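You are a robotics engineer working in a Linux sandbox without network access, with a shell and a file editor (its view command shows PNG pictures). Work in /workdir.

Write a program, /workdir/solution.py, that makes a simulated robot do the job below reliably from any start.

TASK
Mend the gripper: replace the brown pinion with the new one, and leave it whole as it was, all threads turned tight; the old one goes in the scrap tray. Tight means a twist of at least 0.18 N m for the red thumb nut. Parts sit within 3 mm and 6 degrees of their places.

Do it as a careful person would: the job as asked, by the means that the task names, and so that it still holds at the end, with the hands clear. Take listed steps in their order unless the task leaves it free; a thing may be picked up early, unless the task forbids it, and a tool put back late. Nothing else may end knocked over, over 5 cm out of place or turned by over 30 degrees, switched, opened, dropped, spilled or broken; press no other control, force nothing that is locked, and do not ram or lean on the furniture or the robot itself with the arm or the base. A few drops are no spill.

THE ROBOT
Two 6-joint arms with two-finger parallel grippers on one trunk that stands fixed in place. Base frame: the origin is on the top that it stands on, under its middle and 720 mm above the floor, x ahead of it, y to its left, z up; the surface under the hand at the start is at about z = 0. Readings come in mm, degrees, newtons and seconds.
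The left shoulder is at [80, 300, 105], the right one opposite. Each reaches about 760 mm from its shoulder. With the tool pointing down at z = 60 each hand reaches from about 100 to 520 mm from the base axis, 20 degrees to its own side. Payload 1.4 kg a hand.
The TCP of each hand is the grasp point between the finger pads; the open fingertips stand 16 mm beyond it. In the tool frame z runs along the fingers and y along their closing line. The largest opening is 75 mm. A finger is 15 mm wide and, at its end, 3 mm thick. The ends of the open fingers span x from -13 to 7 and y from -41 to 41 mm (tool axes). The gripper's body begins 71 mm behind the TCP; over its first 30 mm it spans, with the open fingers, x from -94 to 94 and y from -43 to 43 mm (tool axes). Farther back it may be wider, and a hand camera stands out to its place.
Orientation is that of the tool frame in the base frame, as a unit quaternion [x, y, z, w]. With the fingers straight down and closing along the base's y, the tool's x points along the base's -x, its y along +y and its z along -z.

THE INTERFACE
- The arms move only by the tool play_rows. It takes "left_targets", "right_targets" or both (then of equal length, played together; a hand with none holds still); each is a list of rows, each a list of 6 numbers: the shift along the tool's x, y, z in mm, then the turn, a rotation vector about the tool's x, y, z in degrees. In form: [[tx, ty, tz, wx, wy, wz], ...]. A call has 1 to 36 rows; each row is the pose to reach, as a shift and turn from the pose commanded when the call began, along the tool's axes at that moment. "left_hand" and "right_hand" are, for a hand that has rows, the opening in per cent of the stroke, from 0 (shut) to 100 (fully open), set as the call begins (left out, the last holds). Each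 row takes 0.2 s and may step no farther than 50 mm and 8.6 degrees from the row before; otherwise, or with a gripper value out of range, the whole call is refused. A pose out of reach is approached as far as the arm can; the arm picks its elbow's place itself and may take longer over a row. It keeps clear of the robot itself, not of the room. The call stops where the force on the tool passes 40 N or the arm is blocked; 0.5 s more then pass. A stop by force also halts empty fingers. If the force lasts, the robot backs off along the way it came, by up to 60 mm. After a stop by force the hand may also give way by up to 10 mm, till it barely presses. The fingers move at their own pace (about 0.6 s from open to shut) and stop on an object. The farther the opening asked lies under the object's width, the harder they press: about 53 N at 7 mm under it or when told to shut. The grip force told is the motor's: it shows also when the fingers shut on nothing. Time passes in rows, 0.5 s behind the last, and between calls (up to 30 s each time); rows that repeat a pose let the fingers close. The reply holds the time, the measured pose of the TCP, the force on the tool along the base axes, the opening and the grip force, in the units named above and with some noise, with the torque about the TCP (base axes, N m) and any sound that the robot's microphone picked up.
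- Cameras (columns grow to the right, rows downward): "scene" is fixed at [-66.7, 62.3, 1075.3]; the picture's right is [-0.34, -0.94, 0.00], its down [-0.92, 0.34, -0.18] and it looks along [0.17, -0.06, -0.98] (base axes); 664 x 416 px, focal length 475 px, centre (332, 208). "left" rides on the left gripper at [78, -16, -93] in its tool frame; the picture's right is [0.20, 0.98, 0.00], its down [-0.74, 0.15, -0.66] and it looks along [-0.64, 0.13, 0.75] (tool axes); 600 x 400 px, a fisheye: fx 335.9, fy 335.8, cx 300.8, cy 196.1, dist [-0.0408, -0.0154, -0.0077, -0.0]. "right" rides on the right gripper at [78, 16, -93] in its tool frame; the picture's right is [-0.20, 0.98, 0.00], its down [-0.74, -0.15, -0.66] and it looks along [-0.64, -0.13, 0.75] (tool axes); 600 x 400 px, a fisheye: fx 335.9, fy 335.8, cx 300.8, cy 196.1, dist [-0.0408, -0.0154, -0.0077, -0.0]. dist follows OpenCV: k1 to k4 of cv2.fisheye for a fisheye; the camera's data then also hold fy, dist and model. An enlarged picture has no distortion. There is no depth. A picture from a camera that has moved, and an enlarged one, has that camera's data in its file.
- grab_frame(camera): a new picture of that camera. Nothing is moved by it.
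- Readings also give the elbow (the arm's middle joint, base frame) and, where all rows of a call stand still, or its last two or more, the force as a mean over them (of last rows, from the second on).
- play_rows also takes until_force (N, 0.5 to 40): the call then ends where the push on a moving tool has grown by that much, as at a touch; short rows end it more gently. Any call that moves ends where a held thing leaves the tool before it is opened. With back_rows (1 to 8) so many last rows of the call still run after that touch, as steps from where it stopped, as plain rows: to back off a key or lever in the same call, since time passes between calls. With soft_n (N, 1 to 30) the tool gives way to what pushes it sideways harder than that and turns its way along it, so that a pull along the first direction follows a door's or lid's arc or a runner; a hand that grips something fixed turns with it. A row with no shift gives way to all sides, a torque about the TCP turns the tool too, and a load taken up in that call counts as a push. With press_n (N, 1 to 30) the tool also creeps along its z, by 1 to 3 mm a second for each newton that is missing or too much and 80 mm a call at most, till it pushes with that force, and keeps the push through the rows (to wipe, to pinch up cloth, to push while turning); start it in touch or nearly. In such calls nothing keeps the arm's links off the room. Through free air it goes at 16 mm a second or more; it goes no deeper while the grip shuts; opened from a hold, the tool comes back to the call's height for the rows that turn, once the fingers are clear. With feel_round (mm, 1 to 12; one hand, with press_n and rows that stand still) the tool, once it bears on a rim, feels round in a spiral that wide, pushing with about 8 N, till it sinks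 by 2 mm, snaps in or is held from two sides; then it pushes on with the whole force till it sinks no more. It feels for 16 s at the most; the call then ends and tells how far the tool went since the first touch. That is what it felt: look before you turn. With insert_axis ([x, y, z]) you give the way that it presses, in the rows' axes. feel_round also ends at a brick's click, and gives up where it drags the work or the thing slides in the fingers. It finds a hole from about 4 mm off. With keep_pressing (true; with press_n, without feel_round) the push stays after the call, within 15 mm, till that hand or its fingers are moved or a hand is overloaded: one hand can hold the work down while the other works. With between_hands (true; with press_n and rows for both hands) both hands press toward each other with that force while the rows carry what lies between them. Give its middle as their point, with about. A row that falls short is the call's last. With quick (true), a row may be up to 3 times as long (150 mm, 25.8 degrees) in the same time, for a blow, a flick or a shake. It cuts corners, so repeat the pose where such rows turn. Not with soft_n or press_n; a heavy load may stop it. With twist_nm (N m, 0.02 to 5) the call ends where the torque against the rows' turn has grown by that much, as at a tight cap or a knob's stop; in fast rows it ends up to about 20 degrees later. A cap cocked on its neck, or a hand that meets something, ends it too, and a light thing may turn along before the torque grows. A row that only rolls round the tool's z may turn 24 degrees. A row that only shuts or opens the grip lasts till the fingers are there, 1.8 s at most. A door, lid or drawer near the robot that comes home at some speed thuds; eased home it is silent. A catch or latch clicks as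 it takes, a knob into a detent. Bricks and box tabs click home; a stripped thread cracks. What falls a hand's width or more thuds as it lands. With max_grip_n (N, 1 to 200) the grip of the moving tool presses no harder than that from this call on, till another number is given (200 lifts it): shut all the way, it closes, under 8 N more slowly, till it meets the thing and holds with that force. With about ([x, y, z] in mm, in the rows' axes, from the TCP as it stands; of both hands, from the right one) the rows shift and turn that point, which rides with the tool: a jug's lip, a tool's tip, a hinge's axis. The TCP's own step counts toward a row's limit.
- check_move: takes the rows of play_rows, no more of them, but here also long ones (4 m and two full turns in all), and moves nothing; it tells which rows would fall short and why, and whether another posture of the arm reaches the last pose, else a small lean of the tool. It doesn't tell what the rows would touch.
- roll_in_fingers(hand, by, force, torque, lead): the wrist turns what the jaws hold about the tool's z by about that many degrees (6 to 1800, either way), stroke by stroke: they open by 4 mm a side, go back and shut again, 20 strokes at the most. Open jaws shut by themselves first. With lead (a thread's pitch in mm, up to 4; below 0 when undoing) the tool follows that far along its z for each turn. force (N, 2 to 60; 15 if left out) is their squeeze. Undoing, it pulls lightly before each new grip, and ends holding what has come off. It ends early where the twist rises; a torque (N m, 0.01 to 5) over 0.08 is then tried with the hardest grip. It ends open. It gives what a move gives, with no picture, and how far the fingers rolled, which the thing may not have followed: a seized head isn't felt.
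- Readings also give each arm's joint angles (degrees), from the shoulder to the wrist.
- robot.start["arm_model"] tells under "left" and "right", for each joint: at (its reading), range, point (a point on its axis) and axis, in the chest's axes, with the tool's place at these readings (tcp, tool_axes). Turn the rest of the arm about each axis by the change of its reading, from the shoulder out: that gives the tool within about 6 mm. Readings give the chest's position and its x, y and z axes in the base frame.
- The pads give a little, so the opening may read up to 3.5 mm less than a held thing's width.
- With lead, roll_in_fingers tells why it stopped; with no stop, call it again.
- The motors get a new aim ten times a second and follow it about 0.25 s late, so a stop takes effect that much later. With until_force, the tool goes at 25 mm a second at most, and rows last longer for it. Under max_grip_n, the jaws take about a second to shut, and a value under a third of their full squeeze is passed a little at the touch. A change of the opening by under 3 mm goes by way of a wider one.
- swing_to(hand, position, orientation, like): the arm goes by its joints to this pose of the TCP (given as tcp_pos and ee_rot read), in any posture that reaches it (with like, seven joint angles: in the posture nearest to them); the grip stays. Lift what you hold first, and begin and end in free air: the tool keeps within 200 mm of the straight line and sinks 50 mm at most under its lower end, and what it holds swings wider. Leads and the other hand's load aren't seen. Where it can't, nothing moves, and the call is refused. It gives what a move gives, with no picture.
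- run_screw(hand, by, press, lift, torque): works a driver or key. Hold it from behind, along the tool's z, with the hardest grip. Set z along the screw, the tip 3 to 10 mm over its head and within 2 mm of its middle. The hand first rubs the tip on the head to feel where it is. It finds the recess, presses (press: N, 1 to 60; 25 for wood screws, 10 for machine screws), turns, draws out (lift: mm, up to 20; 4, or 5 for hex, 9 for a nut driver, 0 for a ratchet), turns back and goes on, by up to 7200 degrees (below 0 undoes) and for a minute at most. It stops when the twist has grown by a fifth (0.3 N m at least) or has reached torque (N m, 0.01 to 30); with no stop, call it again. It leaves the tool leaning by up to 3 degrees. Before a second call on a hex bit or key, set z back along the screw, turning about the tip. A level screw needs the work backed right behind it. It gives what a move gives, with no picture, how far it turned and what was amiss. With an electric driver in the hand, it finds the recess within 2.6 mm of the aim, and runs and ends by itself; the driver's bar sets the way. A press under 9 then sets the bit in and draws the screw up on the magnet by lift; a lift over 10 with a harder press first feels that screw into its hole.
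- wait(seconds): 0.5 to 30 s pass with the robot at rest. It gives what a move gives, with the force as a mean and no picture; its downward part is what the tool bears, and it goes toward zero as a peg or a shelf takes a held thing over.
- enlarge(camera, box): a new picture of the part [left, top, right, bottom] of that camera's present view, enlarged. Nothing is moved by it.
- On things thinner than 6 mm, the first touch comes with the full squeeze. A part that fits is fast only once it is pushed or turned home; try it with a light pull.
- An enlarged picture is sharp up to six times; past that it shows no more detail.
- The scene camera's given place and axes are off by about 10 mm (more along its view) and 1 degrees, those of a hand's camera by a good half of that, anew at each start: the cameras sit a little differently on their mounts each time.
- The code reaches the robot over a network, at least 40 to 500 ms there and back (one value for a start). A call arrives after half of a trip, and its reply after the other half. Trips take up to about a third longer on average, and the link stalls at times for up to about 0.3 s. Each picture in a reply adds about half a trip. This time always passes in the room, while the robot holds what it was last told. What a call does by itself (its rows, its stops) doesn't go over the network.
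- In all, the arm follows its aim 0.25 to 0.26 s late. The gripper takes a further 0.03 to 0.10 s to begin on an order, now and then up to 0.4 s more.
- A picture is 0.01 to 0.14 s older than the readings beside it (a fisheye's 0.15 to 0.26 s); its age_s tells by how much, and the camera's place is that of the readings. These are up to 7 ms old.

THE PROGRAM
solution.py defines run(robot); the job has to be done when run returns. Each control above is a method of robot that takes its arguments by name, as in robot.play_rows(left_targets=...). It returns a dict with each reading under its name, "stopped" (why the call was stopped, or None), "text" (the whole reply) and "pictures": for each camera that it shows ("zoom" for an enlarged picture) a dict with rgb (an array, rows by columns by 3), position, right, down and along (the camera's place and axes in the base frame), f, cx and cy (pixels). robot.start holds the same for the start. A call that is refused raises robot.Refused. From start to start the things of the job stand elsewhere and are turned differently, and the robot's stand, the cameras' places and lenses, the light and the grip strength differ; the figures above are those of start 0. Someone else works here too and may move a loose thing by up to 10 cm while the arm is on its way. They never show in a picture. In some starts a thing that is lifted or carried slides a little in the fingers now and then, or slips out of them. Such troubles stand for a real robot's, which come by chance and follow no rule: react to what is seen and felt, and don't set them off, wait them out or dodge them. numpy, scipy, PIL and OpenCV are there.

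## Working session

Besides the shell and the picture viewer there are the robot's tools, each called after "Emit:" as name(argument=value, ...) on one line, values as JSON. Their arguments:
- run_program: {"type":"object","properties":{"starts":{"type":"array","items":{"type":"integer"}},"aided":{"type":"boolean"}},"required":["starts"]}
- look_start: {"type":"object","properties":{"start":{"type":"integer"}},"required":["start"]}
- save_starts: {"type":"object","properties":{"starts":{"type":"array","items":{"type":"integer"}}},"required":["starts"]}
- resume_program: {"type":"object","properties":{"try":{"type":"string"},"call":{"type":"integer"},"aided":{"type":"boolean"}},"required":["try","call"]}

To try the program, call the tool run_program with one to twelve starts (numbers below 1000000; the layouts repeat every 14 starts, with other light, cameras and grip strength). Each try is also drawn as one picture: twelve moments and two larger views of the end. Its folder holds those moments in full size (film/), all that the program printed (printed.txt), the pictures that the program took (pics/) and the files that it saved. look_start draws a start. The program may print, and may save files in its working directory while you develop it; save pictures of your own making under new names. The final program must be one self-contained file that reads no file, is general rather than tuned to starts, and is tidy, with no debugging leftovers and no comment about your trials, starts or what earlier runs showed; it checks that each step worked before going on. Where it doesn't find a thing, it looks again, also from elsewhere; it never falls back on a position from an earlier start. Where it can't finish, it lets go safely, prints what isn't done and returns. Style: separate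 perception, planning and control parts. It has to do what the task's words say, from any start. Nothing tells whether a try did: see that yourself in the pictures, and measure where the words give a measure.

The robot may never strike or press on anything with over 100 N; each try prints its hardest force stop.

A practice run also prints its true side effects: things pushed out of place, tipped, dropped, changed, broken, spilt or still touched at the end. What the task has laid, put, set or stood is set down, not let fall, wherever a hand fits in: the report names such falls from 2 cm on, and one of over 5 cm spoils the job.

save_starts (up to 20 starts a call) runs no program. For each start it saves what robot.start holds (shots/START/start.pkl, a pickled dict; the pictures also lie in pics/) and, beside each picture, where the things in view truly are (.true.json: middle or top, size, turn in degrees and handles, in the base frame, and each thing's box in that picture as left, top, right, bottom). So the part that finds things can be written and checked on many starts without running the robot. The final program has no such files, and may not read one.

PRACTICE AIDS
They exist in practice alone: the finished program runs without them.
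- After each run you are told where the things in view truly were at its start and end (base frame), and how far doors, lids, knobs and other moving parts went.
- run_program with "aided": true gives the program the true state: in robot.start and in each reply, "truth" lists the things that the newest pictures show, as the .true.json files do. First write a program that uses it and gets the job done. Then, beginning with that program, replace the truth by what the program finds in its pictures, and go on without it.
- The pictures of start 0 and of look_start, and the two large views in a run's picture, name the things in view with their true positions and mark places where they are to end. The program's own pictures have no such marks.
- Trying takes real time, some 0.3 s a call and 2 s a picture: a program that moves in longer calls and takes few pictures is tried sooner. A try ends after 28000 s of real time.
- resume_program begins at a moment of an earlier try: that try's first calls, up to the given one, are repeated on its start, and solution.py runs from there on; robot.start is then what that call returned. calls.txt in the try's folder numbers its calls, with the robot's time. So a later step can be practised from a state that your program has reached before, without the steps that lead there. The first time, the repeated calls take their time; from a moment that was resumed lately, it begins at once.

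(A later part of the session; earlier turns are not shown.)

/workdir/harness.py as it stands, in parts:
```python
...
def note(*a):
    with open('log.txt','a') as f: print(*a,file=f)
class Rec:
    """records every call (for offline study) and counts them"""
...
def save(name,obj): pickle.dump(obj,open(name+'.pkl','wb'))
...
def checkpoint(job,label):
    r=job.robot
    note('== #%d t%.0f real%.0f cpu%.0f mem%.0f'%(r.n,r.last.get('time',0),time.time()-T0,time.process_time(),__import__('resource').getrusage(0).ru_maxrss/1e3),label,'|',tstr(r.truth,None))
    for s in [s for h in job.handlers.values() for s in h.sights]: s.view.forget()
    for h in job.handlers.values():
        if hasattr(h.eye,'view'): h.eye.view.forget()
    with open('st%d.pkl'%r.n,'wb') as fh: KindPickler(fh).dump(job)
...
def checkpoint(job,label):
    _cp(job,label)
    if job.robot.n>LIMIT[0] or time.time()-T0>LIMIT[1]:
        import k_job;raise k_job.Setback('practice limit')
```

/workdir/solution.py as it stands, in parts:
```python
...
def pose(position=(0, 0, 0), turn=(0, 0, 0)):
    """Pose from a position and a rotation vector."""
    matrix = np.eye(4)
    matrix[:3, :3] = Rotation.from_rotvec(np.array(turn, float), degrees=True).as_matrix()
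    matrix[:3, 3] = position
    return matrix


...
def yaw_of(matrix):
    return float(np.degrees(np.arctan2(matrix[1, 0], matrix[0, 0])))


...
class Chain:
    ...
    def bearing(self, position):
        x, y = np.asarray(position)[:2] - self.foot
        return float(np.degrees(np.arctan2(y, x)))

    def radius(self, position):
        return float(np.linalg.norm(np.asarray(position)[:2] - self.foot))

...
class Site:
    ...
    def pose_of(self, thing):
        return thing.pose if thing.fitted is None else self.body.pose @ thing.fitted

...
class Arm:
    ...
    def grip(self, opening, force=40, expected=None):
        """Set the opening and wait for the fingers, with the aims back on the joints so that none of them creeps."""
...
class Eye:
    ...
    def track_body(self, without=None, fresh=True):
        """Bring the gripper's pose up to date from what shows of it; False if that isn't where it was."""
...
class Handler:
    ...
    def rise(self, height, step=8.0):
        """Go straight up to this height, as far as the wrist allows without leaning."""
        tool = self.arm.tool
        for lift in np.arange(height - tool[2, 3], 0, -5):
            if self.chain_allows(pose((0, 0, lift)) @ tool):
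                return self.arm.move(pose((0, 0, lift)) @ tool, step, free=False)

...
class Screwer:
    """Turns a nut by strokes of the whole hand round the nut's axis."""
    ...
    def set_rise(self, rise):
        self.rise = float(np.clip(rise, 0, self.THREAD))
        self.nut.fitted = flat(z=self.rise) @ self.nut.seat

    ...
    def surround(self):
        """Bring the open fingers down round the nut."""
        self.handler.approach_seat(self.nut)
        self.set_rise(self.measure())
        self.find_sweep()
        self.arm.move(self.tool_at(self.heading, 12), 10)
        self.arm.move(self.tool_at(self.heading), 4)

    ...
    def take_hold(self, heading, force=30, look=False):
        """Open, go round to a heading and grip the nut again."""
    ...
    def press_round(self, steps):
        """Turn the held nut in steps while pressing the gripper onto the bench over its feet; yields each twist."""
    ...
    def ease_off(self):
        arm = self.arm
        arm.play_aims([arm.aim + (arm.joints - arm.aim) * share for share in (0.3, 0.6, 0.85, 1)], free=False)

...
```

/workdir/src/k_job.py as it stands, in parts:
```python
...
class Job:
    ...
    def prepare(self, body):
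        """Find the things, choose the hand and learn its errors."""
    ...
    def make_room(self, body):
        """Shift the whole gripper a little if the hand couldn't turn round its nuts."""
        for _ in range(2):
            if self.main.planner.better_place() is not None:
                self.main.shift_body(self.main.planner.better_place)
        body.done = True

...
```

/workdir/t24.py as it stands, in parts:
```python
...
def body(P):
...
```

Emit:
run_program(starts=[101,102,103,104,105,106,107,108,109,110,111,112], aided=false)

```text
start 101: the program ran to its end; ended at 1528 s after 828 calls; force stops 0; side effects: none; picture: runs/032_start101/film.png
truly, at the start (base frame, mm): gripper body middle [231.0, -352.0, 31.0], turned -56.0 degrees; new pinion middle [43.0, -434.0, 5.0], turned -107.0 degrees; yellow jaw middle [233.0, -336.0, 52.0], turned -56.0 degrees; yellow jaw middle [228.0, -369.0, 52.0], turned 124.0 degrees; slotted cover middle [231.0, -352.0, 53.0], turned -56.0 degrees; red thumb nut middle [198.0, -304.0, 69.0], turned -56.0 degrees; red thumb nut middle [263.0, -400.0, 69.0], turned -56.0 degrees; brown pinion middle [231.0, -352.0, 33.0], turned -56.0 degrees; grip scrap top [294.0, -127.0, 4.0], turned 102.0 degrees; leaflet middle [535.0, -217.0, 133.0], turned -89.0 degrees; scrap tray middle [294.0, -127.0, 14.0], turned 102.0 degrees
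truly, at the end (base frame, mm): gripper body middle [247.0, -355.0, 31.0], turned -59.0 degrees; new pinion middle [247.0, -355.0, 33.0], turned 28.0 degrees; yellow jaw middle [250.0, -340.0, 52.0], turned -59.0 degrees; yellow jaw middle [243.0, -371.0, 52.0], turned 121.0 degrees; slotted cover middle [247.0, -355.0, 53.0], turned -59.0 degrees; red thumb nut middle [217.0, -306.0, 69.0], turned -138.0 degrees; red thumb nut middle [276.0, -405.0, 69.0], turned -138.0 degrees; brown pinion middle [294.0, -128.0, 9.0], turned -34.0 degrees; grip scrap top [294.0, -127.0, 4.0], turned 102.0 degrees; scrap tray middle [294.0, -127.0, 14.0], turned 102.0 degrees; leaflet middle [535.0, -217.0, 133.0], turned -89.0 degrees
A thumb nut is turned tight, with a twist of 0.34 N m as read.
A thumb nut is turned tight, with a twist of 0.35 N m as read.
The gripper is mended, and the brown pinion is in the scrap tray.

start 102: the program ran to its end; ended at 1228 s after 762 calls; force stops 0; side effects: none; picture: runs/032_start102/film.png
truly, at the start (base frame, mm): gripper body middle [217.0, -350.0, 31.0], turned -118.0 degrees; new pinion middle [235.0, -560.0, 5.0], turned -5.0 degrees; yellow jaw middle [233.0, -345.0, 52.0], turned -118.0 degrees; yellow jaw middle [202.0, -356.0, 52.0], turned 62.0 degrees; slotted cover middle [217.0, -350.0, 53.0], turned -118.0 degrees; red thumb nut middle [245.0, -299.0, 69.0], turned -118.0 degrees; red thumb nut middle [190.0, -401.0, 69.0], turned -118.0 degrees; brown pinion middle [217.0, -350.0, 33.0], turned -118.0 degrees; grip scrap top [115.0, 76.0, 4.0], turned -83.0 degrees; leaflet middle [451.0, -411.0, 133.0], turned -80.0 degrees; scrap tray middle [115.0, 76.0, 14.0], turned -83.0 degrees
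truly, at the end (base frame, mm): gripper body middle [217.0, -349.0, 31.0], turned -118.0 degrees; new pinion middle [217.0, -349.0, 33.0], turned 60.0 degrees; yellow jaw middle [233.0, -343.0, 52.0], turned -118.0 degrees; yellow jaw middle [202.0, -354.0, 52.0], turned 61.0 degrees; slotted cover middle [217.0, -349.0, 53.0], turned -118.0 degrees; red thumb nut middle [245.0, -298.0, 69.0], turned -61.0 degrees; red thumb nut middle [190.0, -400.0, 69.0], turned 162.0 degrees; brown pinion middle [117.0, 75.0, 9.0], turned -98.0 degrees; grip scrap top [115.0, 76.0, 4.0], turned -83.0 degrees; leaflet middle [451.0, -411.0, 133.0], turned -80.0 degrees; scrap tray middle [115.0, 76.0, 14.0], turned -83.0 degrees
A thumb nut is turned tight, with a twist of 0.40 N m as read.
A thumb nut is turned tight, with a twist of 0.34 N m as read.
The gripper is mended, and the brown pinion is in the scrap tray.

start 103: the program ran to its end; ended at 1507 s after 857 calls; force stops 0; side effects: none; picture: runs/032_start103/film.png
truly, at the start (base frame, mm): gripper body middle [303.0, 194.0, 31.0], turned -113.0 degrees; new pinion middle [95.0, -166.0, 5.0], turned -2.0 degrees; yellow jaw middle [318.0, 201.0, 52.0], turned -113.0 degrees; yellow jaw middle [288.0, 186.0, 52.0], turned 67.0 degrees; slotted cover middle [303.0, 194.0, 53.0], turned -113.0 degrees; red thumb nut middle [326.0, 247.0, 69.0], turned -113.0 degrees; red thumb nut middle [280.0, 140.0, 69.0], turned -113.0 degrees; brown pinion middle [303.0, 194.0, 33.0], turned -113.0 degrees; grip scrap top [183.0, 433.0, 4.0], turned -102.0 degrees; leaflet middle [519.0, 277.0, 133.0], turned -90.0 degrees; scrap tray middle [183.0, 433.0, 14.0], turned -102.0 degrees
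truly, at the end (base frame, mm): gripper body middle [308.0, 195.0, 31.0], turned -120.0 degrees; new pinion middle [308.0, 195.0, 33.0], turned 148.0 degrees; yellow jaw middle [324.0, 200.0, 52.0], turned -121.0 degrees; yellow jaw middle [293.0, 190.0, 52.0], turned 60.0 degrees; slotted cover middle [308.0, 195.0, 53.0], turned -120.0 degrees; red thumb nut middle [337.0, 245.0, 69.0], turned -158.0 degrees; red thumb nut middle [279.0, 145.0, 69.0], turned 154.0 degrees; brown pinion middle [184.0, 434.0, 9.0], turned -27.0 degrees; grip scrap top [183.0, 433.0, 4.0], turned -102.0 degrees; scrap tray middle [183.0, 433.0, 14.0], turned -102.0 degrees; leaflet middle [519.0, 277.0, 133.0], turned -90.0 degrees
A thumb nut is turned tight, with a twist of 0.39 N m as read.
A thumb nut is turned tight, with a twist of 0.35 N m as read.
The gripper is mended, and the brown pinion is in the scrap tray.

start 104: the program ran to its end; ended at 1255 s after 854 calls; force stops 0; side effects: none; picture: runs/032_start104/film.png
truly, at the start (base frame, mm): gripper body middle [181.0, -101.0, 31.0], turned -30.0 degrees; new pinion middle [204.0, -294.0, 5.0], turned 51.0 degrees; yellow jaw middle [175.0, -85.0, 52.0], turned -30.0 degrees; yellow jaw middle [186.0, -116.0, 52.0], turned 150.0 degrees; slotted cover middle [181.0, -101.0, 53.0], turned -30.0 degrees; red thumb nut middle [130.0, -72.0, 69.0], turned -30.0 degrees; red thumb nut middle [231.0, -129.0, 69.0], turned -30.0 degrees; brown pinion middle [181.0, -101.0, 33.0], turned -30.0 degrees; leaflet middle [397.0, -228.0, 133.0], turned -90.0 degrees; scrap tray middle [126.0, 154.0, 14.0], turned -119.0 degrees
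truly, at the end (base frame, mm): gripper body middle [181.0, -100.0, 31.0], turned -32.0 degrees; new pinion middle [181.0, -100.0, 33.0], turned 146.0 degrees; yellow jaw middle [177.0, -84.0, 52.0], turned -32.0 degrees; yellow jaw middle [185.0, -115.0, 52.0], turned 148.0 degrees; slotted cover middle [181.0, -100.0, 53.0], turned -32.0 degrees; red thumb nut middle [131.0, -69.0, 69.0], turned 19.0 degrees; red thumb nut middle [230.0, -130.0, 69.0], turned -65.0 degrees; brown pinion middle [127.0, 155.0, 9.0], turned -74.0 degrees; grip scrap top [126.0, 154.0, 4.0], turned -119.0 degrees; leaflet middle [397.0, -228.0, 133.0], turned -90.0 degrees; scrap tray middle [126.0, 154.0, 14.0], turned -119.0 degrees
A thumb nut is turned tight, with a twist of 0.44 N m as read.
A thumb nut is turned tight, with a twist of 0.37 N m as read.
The gripper is mended, and the brown pinion is in the scrap tray.

start 105: the program ran to its end; ended at 1557 s after 886 calls; force stops 0; side effects: none; picture: runs/032_start105/film.png
truly, at the start (base frame, mm): gripper body middle [246.0, 227.0, 31.0], turned -60.0 degrees; new pinion middle [128.0, -57.0, 5.0], turned -136.0 degrees; yellow jaw middle [249.0, 244.0, 52.0], turned -60.0 degrees; yellow jaw middle [243.0, 211.0, 52.0], turned 120.0 degrees; slotted cover middle [246.0, 227.0, 53.0], turned -60.0 degrees; red thumb nut middle [217.0, 278.0, 69.0], turned -60.0 degrees; red thumb nut middle [275.0, 177.0, 69.0], turned -60.0 degrees; brown pinion middle [246.0, 227.0, 33.0], turned -60.0 degrees; leaflet middle [472.0, 328.0, 133.0], turned -81.0 degrees; scrap tray middle [221.0, 532.0, 14.0], turned -75.0 degrees
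truly, at the end (base frame, mm): gripper body middle [246.0, 228.0, 31.0], turned -55.0 degrees; new pinion middle [246.0, 228.0, 33.0], turned -58.0 degrees; yellow jaw middle [248.0, 244.0, 52.0], turned -56.0 degrees; yellow jaw middle [243.0, 213.0, 52.0], turned 125.0 degrees; slotted cover middle [245.0, 228.0, 53.0], turned -55.0 degrees; red thumb nut middle [213.0, 276.0, 69.0], turned -49.0 degrees; red thumb nut middle [278.0, 181.0, 69.0], turned -135.0 degrees; brown pinion middle [220.0, 532.0, 9.0], turned -30.0 degrees; grip scrap top [221.0, 531.0, 4.0], turned -75.0 degrees; leaflet middle [472.0, 328.0, 133.0], turned -81.0 degrees; scrap tray middle [221.0, 531.0, 14.0], turned -75.0 degrees
A thumb nut is turned tight, with a twist of 0.37 N m as read.
A thumb nut is turned tight, with a twist of 0.30 N m as read.
The gripper is mended, and the brown pinion is in the scrap tray.

start 106: the program ran to its end; ended at 1281 s after 819 calls; force stops 0; side effects: none; picture: runs/032_start106/film.png
truly, at the start (base frame, mm): gripper body middle [141.0, -106.0, 31.0], turned -47.0 degrees; new pinion middle [231.0, -220.0, 5.0], turned 114.0 degrees; yellow jaw middle [141.0, -89.0, 52.0], turned -47.0 degrees; yellow jaw middle [142.0, -123.0, 52.0], turned 133.0 degrees; slotted cover middle [141.0, -106.0, 53.0], turned -47.0 degrees; red thumb nut middle [102.0, -64.0, 69.0], turned -47.0 degrees; red thumb nut middle [181.0, -148.0, 69.0], turned -47.0 degrees; brown pinion middle [141.0, -106.0, 33.0], turned -47.0 degrees; grip scrap top [119.0, 94.0, 4.0], turned -108.0 degrees; leaflet middle [482.0, -109.0, 133.0], turned -104.0 degrees; scrap tray middle [119.0, 94.0, 14.0], turned -108.0 degrees
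truly, at the end (base frame, mm): gripper body middle [145.0, -105.0, 31.0], turned -50.0 degrees; new pinion middle [145.0, -105.0, 33.0], turned 128.0 degrees; yellow jaw middle [146.0, -89.0, 52.0], turned -50.0 degrees; yellow jaw middle [144.0, -121.0, 52.0], turned 130.0 degrees; slotted cover middle [145.0, -104.0, 53.0], turned -50.0 degrees; red thumb nut middle [108.0, -60.0, 69.0], turned -178.0 degrees; red thumb nut middle [183.0, -149.0, 69.0], turned -84.0 degrees; brown pinion middle [119.0, 94.0, 9.0], turned -33.0 degrees; grip scrap top [119.0, 94.0, 4.0], turned -108.0 degrees; scrap tray middle [119.0, 94.0, 14.0], turned -108.0 degrees; leaflet middle [482.0, -109.0, 133.0], turned -104.0 degrees
A thumb nut is turned tight, with a twist of 0.39 N m as read.
A thumb nut is turned tight, with a twist of 0.42 N m as read.
The gripper is mended, and the brown pinion is in the scrap tray.

start 107: the program ran to its end; ended at 1541 s after 874 calls; force stops 0; side effects: none; picture: runs/032_start107/film.png
truly, at the start (base frame, mm): gripper body middle [122.0, -476.0, 31.0], turned -167.0 degrees; new pinion middle [147.0, -311.0, 5.0], turned 115.0 degrees; yellow jaw middle [137.0, -484.0, 52.0], turned -167.0 degrees; yellow jaw middle [108.0, -468.0, 52.0], turned 13.0 degrees; slotted cover middle [122.0, -476.0, 53.0], turned -167.0 degrees; red thumb nut middle [179.0, -464.0, 69.0], turned -167.0 degrees; red thumb nut middle [66.0, -489.0, 69.0], turned -167.0 degrees; brown pinion middle [122.0, -476.0, 33.0], turned -167.0 degrees; grip scrap top [69.0, -160.0, 4.0], turned 150.0 degrees; leaflet middle [419.0, -292.0, 133.0], turned -83.0 degrees; scrap tray middle [69.0, -160.0, 14.0], turned 150.0 degrees
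truly, at the end (base frame, mm): gripper body middle [118.0, -468.0, 31.0], turned -166.0 degrees; new pinion middle [118.0, -468.0, 33.0], turned 103.0 degrees; yellow jaw middle [133.0, -476.0, 52.0], turned -166.0 degrees; yellow jaw middle [104.0, -461.0, 52.0], turned 14.0 degrees; slotted cover middle [119.0, -468.0, 53.0], turned -165.0 degrees; red thumb nut middle [175.0, -454.0, 69.0], turned 107.0 degrees; red thumb nut middle [62.0, -483.0, 69.0], turned 115.0 degrees; brown pinion middle [69.0, -158.0, 9.0], turned -45.0 degrees; grip scrap top [69.0, -160.0, 4.0], turned 150.0 degrees; leaflet middle [419.0, -292.0, 133.0], turned -83.0 degrees; scrap tray middle [69.0, -160.0, 14.0], turned 150.0 degrees
A thumb nut is turned tight, with a twist of 0.40 N m as read.
A thumb nut is turned tight, with a twist of 0.37 N m as read.
The gripper is mended, and the brown pinion is in the scrap tray.

start 108: the program ran to its end; ended at 1265 s after 784 calls; force stops 0; side effects: none; picture: runs/032_start108/film.png
truly, at the start (base frame, mm): gripper body middle [109.0, -530.0, 31.0], turned -35.0 degrees; new pinion middle [26.0, -690.0, 5.0], turned -105.0 degrees; yellow jaw middle [105.0, -513.0, 52.0], turned -35.0 degrees; yellow jaw middle [113.0, -546.0, 52.0], turned 145.0 degrees; slotted cover middle [109.0, -530.0, 53.0], turned -35.0 degrees; red thumb nut middle [62.0, -496.0, 69.0], turned -35.0 degrees; red thumb nut middle [156.0, -563.0, 69.0], turned -35.0 degrees; grip scrap top [282.0, -97.0, 4.0], turned -85.0 degrees; leaflet middle [381.0, -438.0, 133.0], turned -104.0 degrees; scrap tray middle [282.0, -97.0, 14.0], turned -85.0 degrees
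truly, at the end (base frame, mm): gripper body middle [115.0, -527.0, 31.0], turned -41.0 degrees; new pinion middle [115.0, -528.0, 33.0], turned -134.0 degrees; yellow jaw middle [114.0, -512.0, 52.0], turned -41.0 degrees; yellow jaw middle [117.0, -544.0, 52.0], turned 139.0 degrees; slotted cover middle [115.0, -527.0, 53.0], turned -41.0 degrees; red thumb nut middle [71.0, -489.0, 69.0], turned -121.0 degrees; red thumb nut middle [158.0, -566.0, 69.0], turned -77.0 degrees; brown pinion middle [283.0, -97.0, 9.0], turned 110.0 degrees; grip scrap top [282.0, -97.0, 4.0], turned -85.0 degrees; leaflet middle [381.0, -438.0, 133.0], turned -104.0 degrees; scrap tray middle [282.0, -97.0, 14.0], turned -85.0 degrees
A thumb nut is turned tight, with a twist of 0.38 N m as read.
A thumb nut is turned tight, with a twist of 0.40 N m as read.
The gripper is mended, and the brown pinion is in the scrap tray.

start 109: the program ran to its end; ended at 1313 s after 804 calls; force stops 0; side effects: none; picture: runs/032_start109/film.png
truly, at the start (base frame, mm): gripper body middle [203.0, 215.0, 31.0], turned -95.0 degrees; new pinion middle [95.0, 134.0, 5.0], turned -104.0 degrees; yellow jaw middle [215.0, 227.0, 52.0], turned -95.0 degrees; yellow jaw middle [191.0, 204.0, 52.0], turned 85.0 degrees; slotted cover middle [203.0, 215.0, 53.0], turned -95.0 degrees; red thumb nut middle [207.0, 273.0, 69.0], turned -95.0 degrees; red thumb nut middle [198.0, 158.0, 69.0], turned -95.0 degrees; brown pinion middle [203.0, 215.0, 33.0], turned -95.0 degrees; grip scrap top [156.0, 456.0, 4.0], turned -113.0 degrees; leaflet middle [430.0, 294.0, 133.0], turned -69.0 degrees; scrap tray middle [156.0, 456.0, 14.0], turned -113.0 degrees
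truly, at the end (base frame, mm): gripper body middle [213.0, 211.0, 31.0], turned -98.0 degrees; new pinion middle [213.0, 211.0, 33.0], turned -9.0 degrees; yellow jaw middle [225.0, 222.0, 52.0], turned -98.0 degrees; yellow jaw middle [200.0, 201.0, 52.0], turned 82.0 degrees; slotted cover middle [212.0, 211.0, 53.0], turned -98.0 degrees; red thumb nut middle [221.0, 268.0, 69.0], turned -132.0 degrees; red thumb nut middle [205.0, 153.0, 69.0], turned -174.0 degrees; brown pinion middle [157.0, 456.0, 9.0], turned -9.0 degrees; grip scrap top [156.0, 456.0, 4.0], turned -113.0 degrees; leaflet middle [430.0, 294.0, 133.0], turned -69.0 degrees; scrap tray middle [156.0, 456.0, 14.0], turned -113.0 degrees
A thumb nut is turned tight, with a twist of 0.33 N m as read.
A thumb nut is turned tight, with a twist of 0.39 N m as read.
The gripper is mended, and the brown pinion is in the scrap tray.

start 110: the program ran to its end; ended at 1344 s after 848 calls; force stops 0; side effects: none; picture: runs/032_start110/film.png
truly, at the start (base frame, mm): gripper body middle [179.0, 201.0, 31.0], turned -80.0 degrees; new pinion middle [119.0, 66.0, 5.0], turned 21.0 degrees; yellow jaw middle [188.0, 216.0, 52.0], turned -80.0 degrees; yellow jaw middle [171.0, 187.0, 52.0], turned 100.0 degrees; slotted cover middle [179.0, 201.0, 53.0], turned -80.0 degrees; red thumb nut middle [169.0, 258.0, 69.0], turned -80.0 degrees; red thumb nut middle [190.0, 144.0, 69.0], turned -80.0 degrees; brown pinion middle [179.0, 201.0, 33.0], turned -80.0 degrees; grip scrap top [238.0, 420.0, 4.0], turned -132.0 degrees; scrap tray middle [238.0, 420.0, 14.0], turned -132.0 degrees; leaflet middle [487.0, 369.0, 133.0], turned -104.0 degrees
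truly, at the end (base frame, mm): gripper body middle [248.0, 196.0, 31.0], turned -131.0 degrees; new pinion middle [248.0, 196.0, 33.0], turned 48.0 degrees; yellow jaw middle [264.0, 198.0, 52.0], turned -131.0 degrees; yellow jaw middle [232.0, 195.0, 52.0], turned 49.0 degrees; slotted cover middle [248.0, 197.0, 53.0], turned -131.0 degrees; red thumb nut middle [286.0, 240.0, 69.0], turned 147.0 degrees; red thumb nut middle [210.0, 152.0, 69.0], turned 150.0 degrees; brown pinion middle [238.0, 420.0, 9.0], turned -28.0 degrees; grip scrap top [238.0, 420.0, 4.0], turned -132.0 degrees; scrap tray middle [238.0, 420.0, 14.0], turned -132.0 degrees; leaflet middle [487.0, 369.0, 133.0], turned -104.0 degrees
A thumb nut is turned tight, with a twist of 0.39 N m as read.
A thumb nut is turned tight, with a twist of 0.24 N m as read.
The gripper is mended, and the brown pinion is in the scrap tray.

start 111: the program ran to its end; ended at 1249 s after 830 calls; force stops 0; side effects: none; picture: runs/032_start111/film.png
truly, at the start (base frame, mm): gripper body middle [271.0, 194.0, 31.0], turned -69.0 degrees; new pinion middle [79.0, 114.0, 5.0], turned -91.0 degrees; yellow jaw middle [277.0, 210.0, 52.0], turned -69.0 degrees; yellow jaw middle [265.0, 178.0, 52.0], turned 111.0 degrees; slotted cover middle [271.0, 194.0, 53.0], turned -69.0 degrees; red thumb nut middle [250.0, 248.0, 69.0], turned -69.0 degrees; red thumb nut middle [292.0, 140.0, 69.0], turned -69.0 degrees; brown pinion middle [271.0, 194.0, 33.0], turned -69.0 degrees; grip scrap top [287.0, 425.0, 4.0], turned -120.0 degrees; leaflet middle [501.0, 312.0, 133.0], turned -97.0 degrees; scrap tray middle [287.0, 425.0, 14.0], turned -120.0 degrees
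truly, at the end (base frame, mm): gripper body middle [274.0, 198.0, 31.0], turned -72.0 degrees; new pinion middle [274.0, 198.0, 33.0], turned 16.0 degrees; yellow jaw middle [282.0, 213.0, 52.0], turned -72.0 degrees; yellow jaw middle [267.0, 184.0, 52.0], turned 107.0 degrees; slotted cover middle [274.0, 198.0, 53.0], turned -72.0 degrees; red thumb nut middle [257.0, 253.0, 69.0], turned -111.0 degrees; red thumb nut middle [292.0, 143.0, 69.0], turned -154.0 degrees; brown pinion middle [287.0, 426.0, 9.0], turned -46.0 degrees; grip scrap top [287.0, 425.0, 4.0], turned -120.0 degrees; scrap tray middle [287.0, 425.0, 14.0], turned -120.0 degrees; leaflet middle [501.0, 312.0, 133.0], turned -97.0 degrees
A thumb nut is turned tight, with a twist of 0.45 N m as read.
A thumb nut is turned tight, with a twist of 0.39 N m as read.
The gripper is mended, and the brown pinion is in the scrap tray.

start 112: the program ran to its end; ended at 1957 s after 1217 calls; force stops 0; side effects: grip body on the floor; grip pinion on the floor; grip jaw a on the floor; grip jaw b on the floor; picture: runs/032_start112/film.png
truly, at the start (base frame, mm): gripper body middle [198.0, -205.0, 31.0], turned -2.0 degrees; new pinion middle [49.0, -535.0, 5.0], turned 100.0 degrees; yellow jaw middle [186.0, -194.0, 52.0], turned -2.0 degrees; yellow jaw middle [210.0, -217.0, 52.0], turned 178.0 degrees; slotted cover middle [198.0, -205.0, 53.0], turned -2.0 degrees; red thumb nut middle [140.0, -203.0, 69.0], turned -2.0 degrees; red thumb nut middle [256.0, -208.0, 69.0], turned -2.0 degrees; brown pinion middle [198.0, -205.0, 33.0], turned -2.0 degrees; grip scrap top [112.0, 156.0, 4.0], turned -83.0 degrees; leaflet middle [486.0, -97.0, 133.0], turned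 -103.0 degrees; scrap tray middle [112.0, 156.0, 14.0], turned -83.0 degrees
truly, at the end (base frame, mm): gripper body middle [-201.0, -384.0, -689.0], turned -52.0 degrees; yellow jaw middle [-202.0, -400.0, -668.0], turned 128.0 degrees; slotted cover middle [-201.0, -383.0, -667.0], turned -52.0 degrees; red thumb nut middle [-236.0, -338.0, -651.0], turned -175.0 degrees; red thumb nut middle [230.0, -103.0, 16.0], turned -4.0 degrees; brown pinion middle [116.0, 159.0, 9.0], turned -99.0 degrees; grip scrap top [112.0, 158.0, 4.0], turned -84.0 degrees; scrap tray middle [112.0, 158.0, 14.0], turned -84.0 degrees; leaflet middle [486.0, -97.0, 133.0], turned -103.0 degrees
A thumb nut is turned tight, with a twist of 0.25 N m as read.
A setback while trying to put in the thumb nut: the nut doesn't show on its stud.
A setback while trying to put in the thumb nut: the arm stopped (stopped in row 8 (right hand): the held thing left the tool; the commanded pose is now the measured one).
A setback while trying to put in the thumb nut: the thumb nut is nowhere to be seen.
A setback while trying to put in the thumb nut: the thumb nut is nowhere to be seen.
A setback while trying to put in the thumb nut: the thumb nut is nowhere to be seen.
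A setback while trying to put in the thumb nut: the thumb nut is nowhere to be seen.
A setback while trying to put in the thumb nut: the thumb nut is nowhere to be seen.
A setback while trying to put in the thumb nut: the thumb nut is nowhere to be seen.
A setback while trying to put in the thumb nut: the thumb nut is nowhere to be seen.
A setback while trying to put in the thumb nut: the thumb nut is nowhere to be seen.
A setback while trying to put in the thumb nut: the thumb nut is nowhere to be seen.
Stopped: could not put in the thumb nut: the thumb nut is nowhere to be seen.
Not done: put in the thumb nut; put in the thumb nut
```

```bash
cd /workdir; ls runs/032_start112 runs/032_start112/film; ls runs/032_start112/pics | wc -l; head -5 runs/032_start112/calls.txt | cut -c1-250; wc -l runs/032_start112/calls.txt; cat calls.py
```

```text
runs/032_start112:
calls.txt
film
film.png
pics
printed.txt
solution.py

runs/032_start112/film:
00_0s.png
01_44s.png
02_109s.png
03_177s.png
04_280s.png
05_435s.png
06_667s.png
07_827s.png
08_1021s.png
09_1255s.png
10_1632s.png
11_1957s.png
560
1 1.5 s play_rows
2 5.4 s play_rows
3 5.6 s grab_frame
4 7.9 s play_rows
5 8.1 s grab_frame
1217 runs/032_start112/calls.txt
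"calls.py RUN a b : short listing of calls"
from harness import *
side=None
for n,k,a,r in readall(f'runs/{sys.argv[1]}/calls.pkl'):
    if int(sys.argv[2])<=n<=int(sys.argv[3]):
        for s in('left','right'):
            if s+'_targets' in a: side=s
        if 'time' not in r or k!='play_rows': print(n,k);continue
        o={x:(round(y,1) if isinstance(y,float) else y) for x,y in a.items() if 'targets' not in x}
        print(n,'t%.1f'%r['time'],len(a[side+'_targets']),o,np.array(r[side+'_tcp_pos']),'F',np.array(r[side+'_force']),'w',r[side+'_gripper_width'],r[side+'_gripper_force'],r['stopped'] or '', tstr(r.get('truth'),sys.argv[4].split(',')) if len(sys.argv)>4 else '')
```

View /workdir/runs/032_start112/film.png

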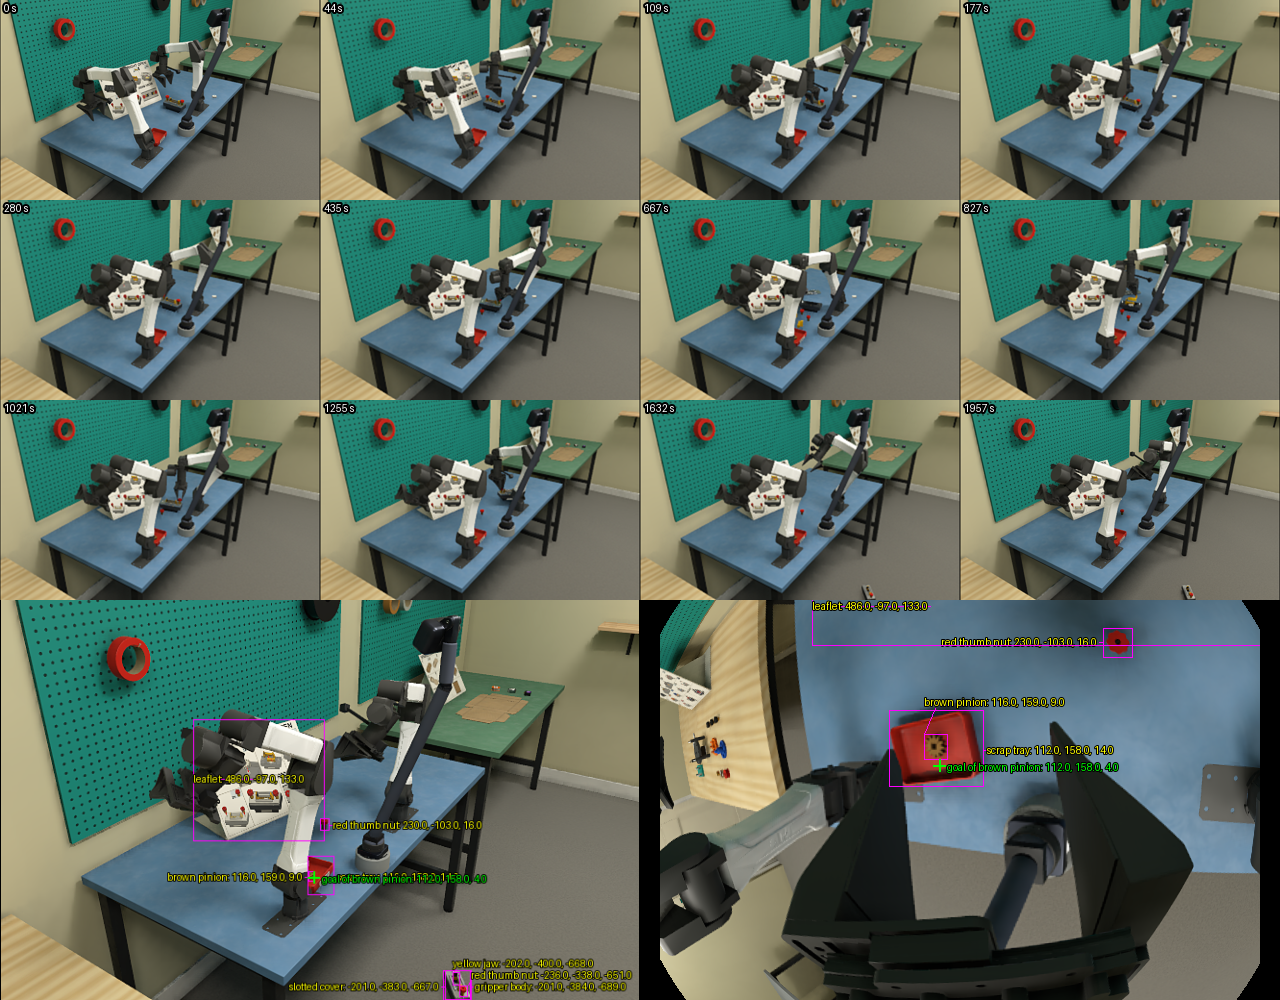

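```bash
cd /workdir && ls runs/032_start112/pics | grep png | tr '\n' ' ' | cut -c1-100; echo; grep -n "enlarge\|grab" runs/032_start112/calls.txt | awk '$2>900 && $2<1420 {printf "%s:%s ", $1,$2}' | sed 's/[0-9]*:\([0-9]*:\)/\1/g'; echo; ls runs/032_start112/pics | grep png | sed -n '130,215p' | tr '\n' ' '; cat mont.py; cat runs/032_start112/pics/$(ls runs/032_start112/pics | grep json | sed -n 150p)
```

```text
000_left.png 000_right.png 000_scene.png 004_right.png 006_right.png 009_right.png 011_right.png 013

564:905.2 569:910.8 576:920.2 582:926.3 583:927.1 587:931.7 594:940.6 603:951.8 609:959.5 618:970.5 627:981.5 651:1022.6 667:1063.3 681:1101.8 703:1133.7 732:1172.4 759:1208.9 760:1209.9 763:1215.0 764:1216.1 770:1223.0 773:1226.1 774:1227.6 777:1230.8 780:1236.8 788:1247.1 794:1252.8 795:1253.7 798:1257.7 801:1263.1 804:1270.3 808:1279.8 810:1282.2 812:1284.7 814:1287.2 816:1289.6 818:1292.2 826:1312.8 827:1313.5 830:1315.7 833:1319.7 836:1325.7 840:1334.6 842:1337.1 844:1339.6 846:1342.1 848:1344.6 850:1347.0 853:1357.1 855:1359.6 857:1362.1 859:1364.5 861:1367.0 863:1369.1 869:1384.8 870:1385.5 873:1387.7 876:1391.7 879:1397.8 883:1406.7 885:1409.1 887:1411.6 889:1414.1 891:1416.6 893:1419.0 
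1277_right.png 1279_right.png 1281_right.png 1283_right.png 1285_right.png 1287_right.png 132_zoom.png 151_zoom.png 169_zoom.png 183_zoom.png 185_zoom.png 191_zoom.png 201_zoom.png 206_zoom.png 207_zoom.png 234_zoom.png 252_zoom.png 268_zoom.png 280_zoom.png 282_zoom.png 287_zoom.png 299_zoom.png 303_zoom.png 315_zoom.png 321_zoom.png 332_zoom.png 338_zoom.png 349_zoom.png 354_zoom.png 366_zoom.png 369_zoom.png 378_zoom.png 384_zoom.png 394_zoom.png 399_zoom.png 410_zoom.png 415_zoom.png 418_zoom.png 419_zoom.png 431_zoom.png 439_zoom.png 440_right.png 443_zoom.png 447_zoom.png 454_zoom.png 460_zoom.png 461_zoom.png 464_zoom.png 473_zoom.png 482_zoom.png 496_zoom.png 502_zoom.png 510_zoom.png 514_zoom.png 515_zoom.png 518_zoom.png 528_zoom.png 542_zoom.png 546_zoom.png 552_zoom.png 557_zoom.png 558_zoom.png 561_zoom.png 567_zoom.png 577_zoom.png 583_zoom.png 589_zoom.png 595_zoom.png 596_zoom.png 599_zoom.png 608_zoom.png 619_zoom.png 624_zoom.png 632_zoom.png 638_zoom.png 639_zoom.png 643_zoom.png 650_zoom.png 659_zoom.png 665_zoom.png 675_zoom.png 684_zoom.png 709_zoom.png 725_zoom.png 740_zoom.png 763_zoom.png import sys
from PIL import Image
def mont(files,out,cols=2,scale=1.0):
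    ims=[Image.open(f).convert('RGB') for f in files]
    if scale!=1: ims=[im.resize((int(im.width*scale),int(im.height*scale)),Image.LANCZOS) for im in ims]
    w=max(i.width for i in ims);h=max(i.height for i in ims)
    W=Image.new('RGB',(w*cols,h*((len(ims)+cols-1)//cols)))
    for j,im in enumerate(ims): W.paste(im,(w*(j%cols),h*(j//cols)))
    W.save(out)
if __name__=='__main__':
    mont(sys.argv[4:],sys.argv[1],int(sys.argv[2]),float(sys.argv[3]))
{"position": [114.9, -124.8, 147.5], "right": [-0.8444, 0.5356, -0.0097], "down": [0.3972, 0.6382, 0.6594], "along": [0.3594, 0.553, -0.7516], "f": 1462.9, "cx": 241.6, "cy": 506.4, "age_s": 0.183}
```

```bash
cd /workdir && cat > pm.py <<'E'
"pm.py RUN a b [cols size]: labelled montage of the pictures numbered a..b -> /tmp/m.png"
import sys,glob,os
from PIL import Image,ImageDraw
fs=sorted((int(os.path.basename(f).split('_')[0]),f) for f in glob.glob(f'runs/{sys.argv[1]}/pics/*.png'))
fs=[x for x in fs if int(sys.argv[2])<=x[0]<=int(sys.argv[3])]
cols=int(sys.argv[4]) if len(sys.argv)>4 else 5;s=int(sys.argv[5]) if len(sys.argv)>5 else 240
W=Image.new('RGB',(s*cols,s*((len(fs)+cols-1)//cols)))
for j,(n,f) in enumerate(fs):
    im=Image.open(f).convert('RGB');im.thumbnail((s,s));ImageDraw.Draw(im).text((3,3),str(n),fill=(255,255,0));W.paste(im,(s*(j%cols),s*(j//cols)))
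W.save('/tmp/m.png');print([n for n,_ in fs])
E
python pm.py 032_start112 659 890
```

```text
[659, 665, 675, 684, 709, 725, 740, 763, 792, 820, 821, 824, 825, 831, 834, 835, 838, 841, 849, 855, 856, 860, 863, 866, 870, 872, 874, 876, 878, 880, 888, 889]
```

View /tmp/m.png

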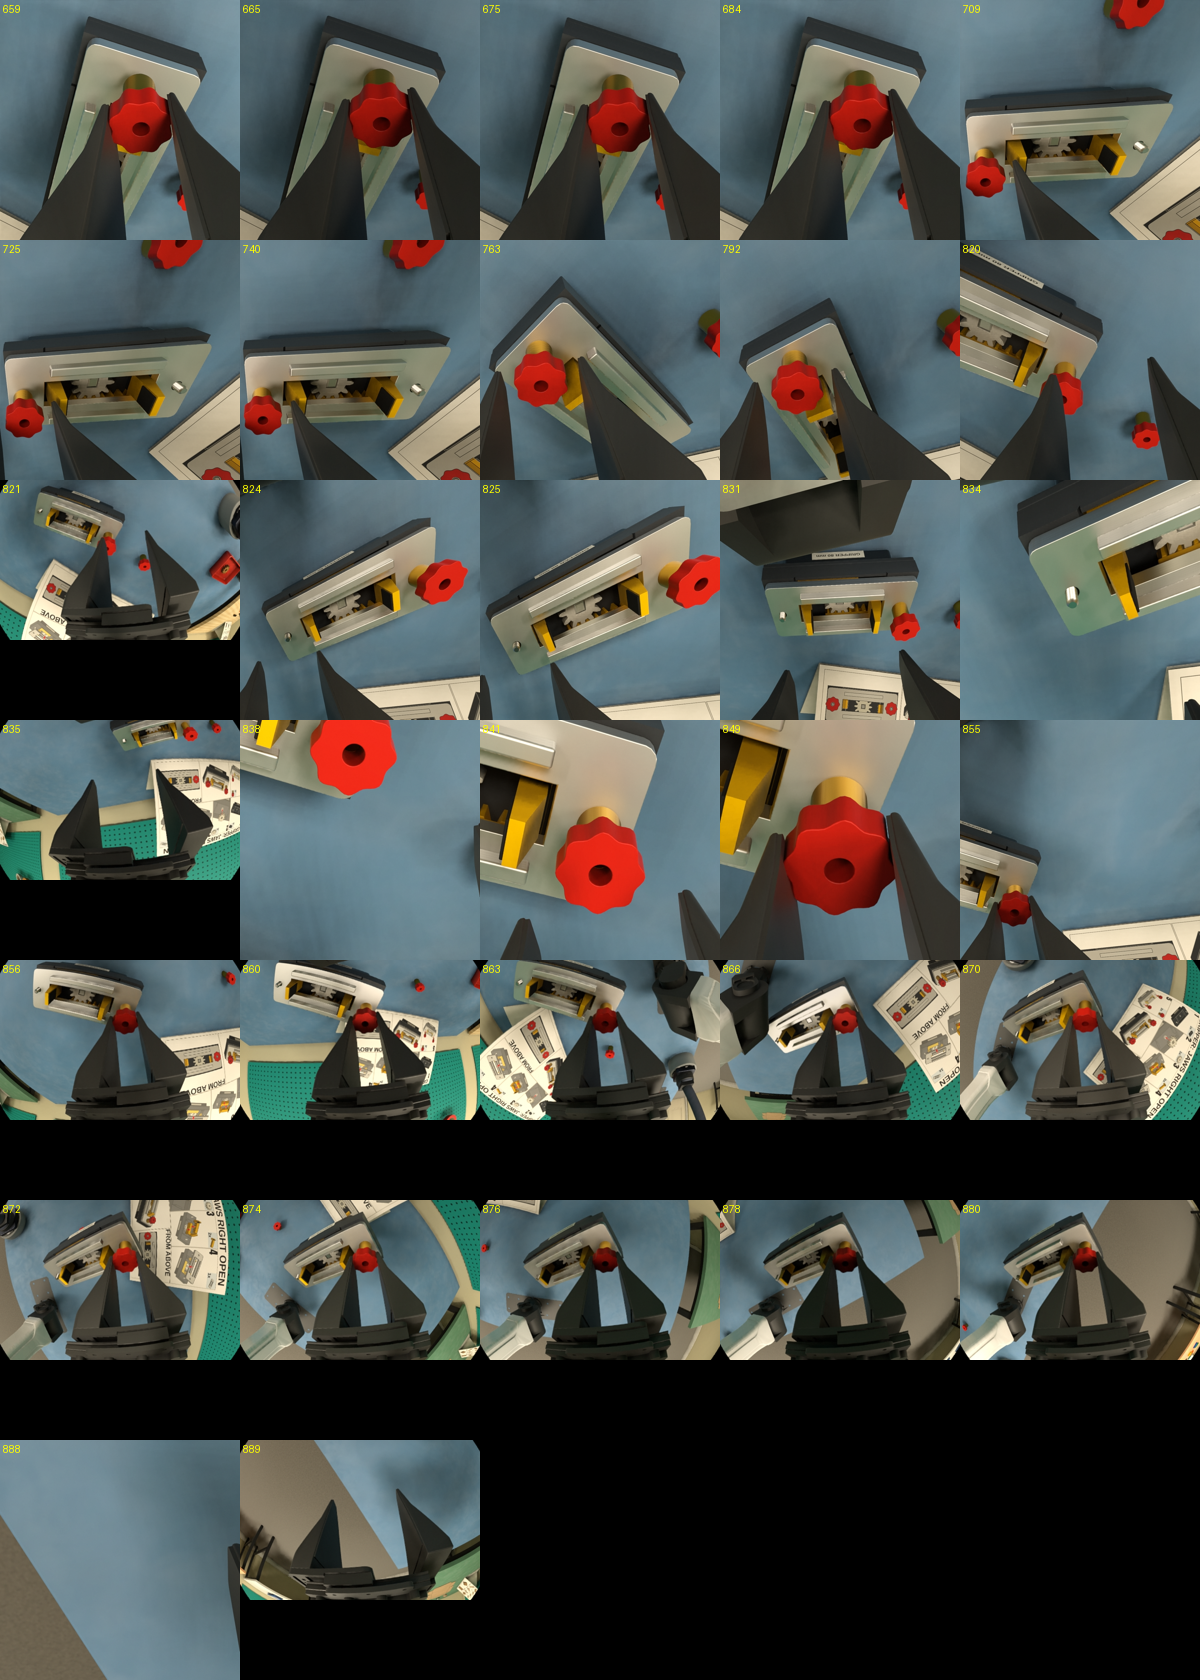

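```bash
cd /workdir
cat > bench1.py <<'E'
import sys; sys.path.insert(0,'/workdir')
from harness import *
from k_job import *
def run(robot):
    job=Job(Rec(robot));site=job.site
    job.prepare(site.body);job.make_room(site.body)
    checkpoint(job,'ready')
    h=job.main;arm=h.arm
    nuts=sorted(site.nuts,key=lambda n:arm.chain.radius(site.pose_of(n)[:3,3]))
    s=Screwer(h,nuts[0]);s.surround();s.set_rise(0)
    note('radius',arm.chain.radius(s.axis))
    for hd in np.linspace(s.high,s.low+50,4):
        s.take_hold(hd,60,look=True);note('HEADING',hd-arm.chain.bearing(s.axis),yaw_of(site.body.pose))
        for i,tw in enumerate(s.press_round([-3.5]*14)):
            if i%3==1:
                ok=s.eye.track_body(s.nut);note('   TRACK',ok,'%.1f'%yaw_of(site.body.pose),site.body.pose[:3,3])
        s.ease_off();s.take_hold(s.heading,60,look=True);note('LOOSEN')
        list(s.press_round([12,12,12,6]));s.ease_off()
    arm.grip(42);h.rise(120)
E
cp bench1.py solution.py
```

```text
(no output)
```

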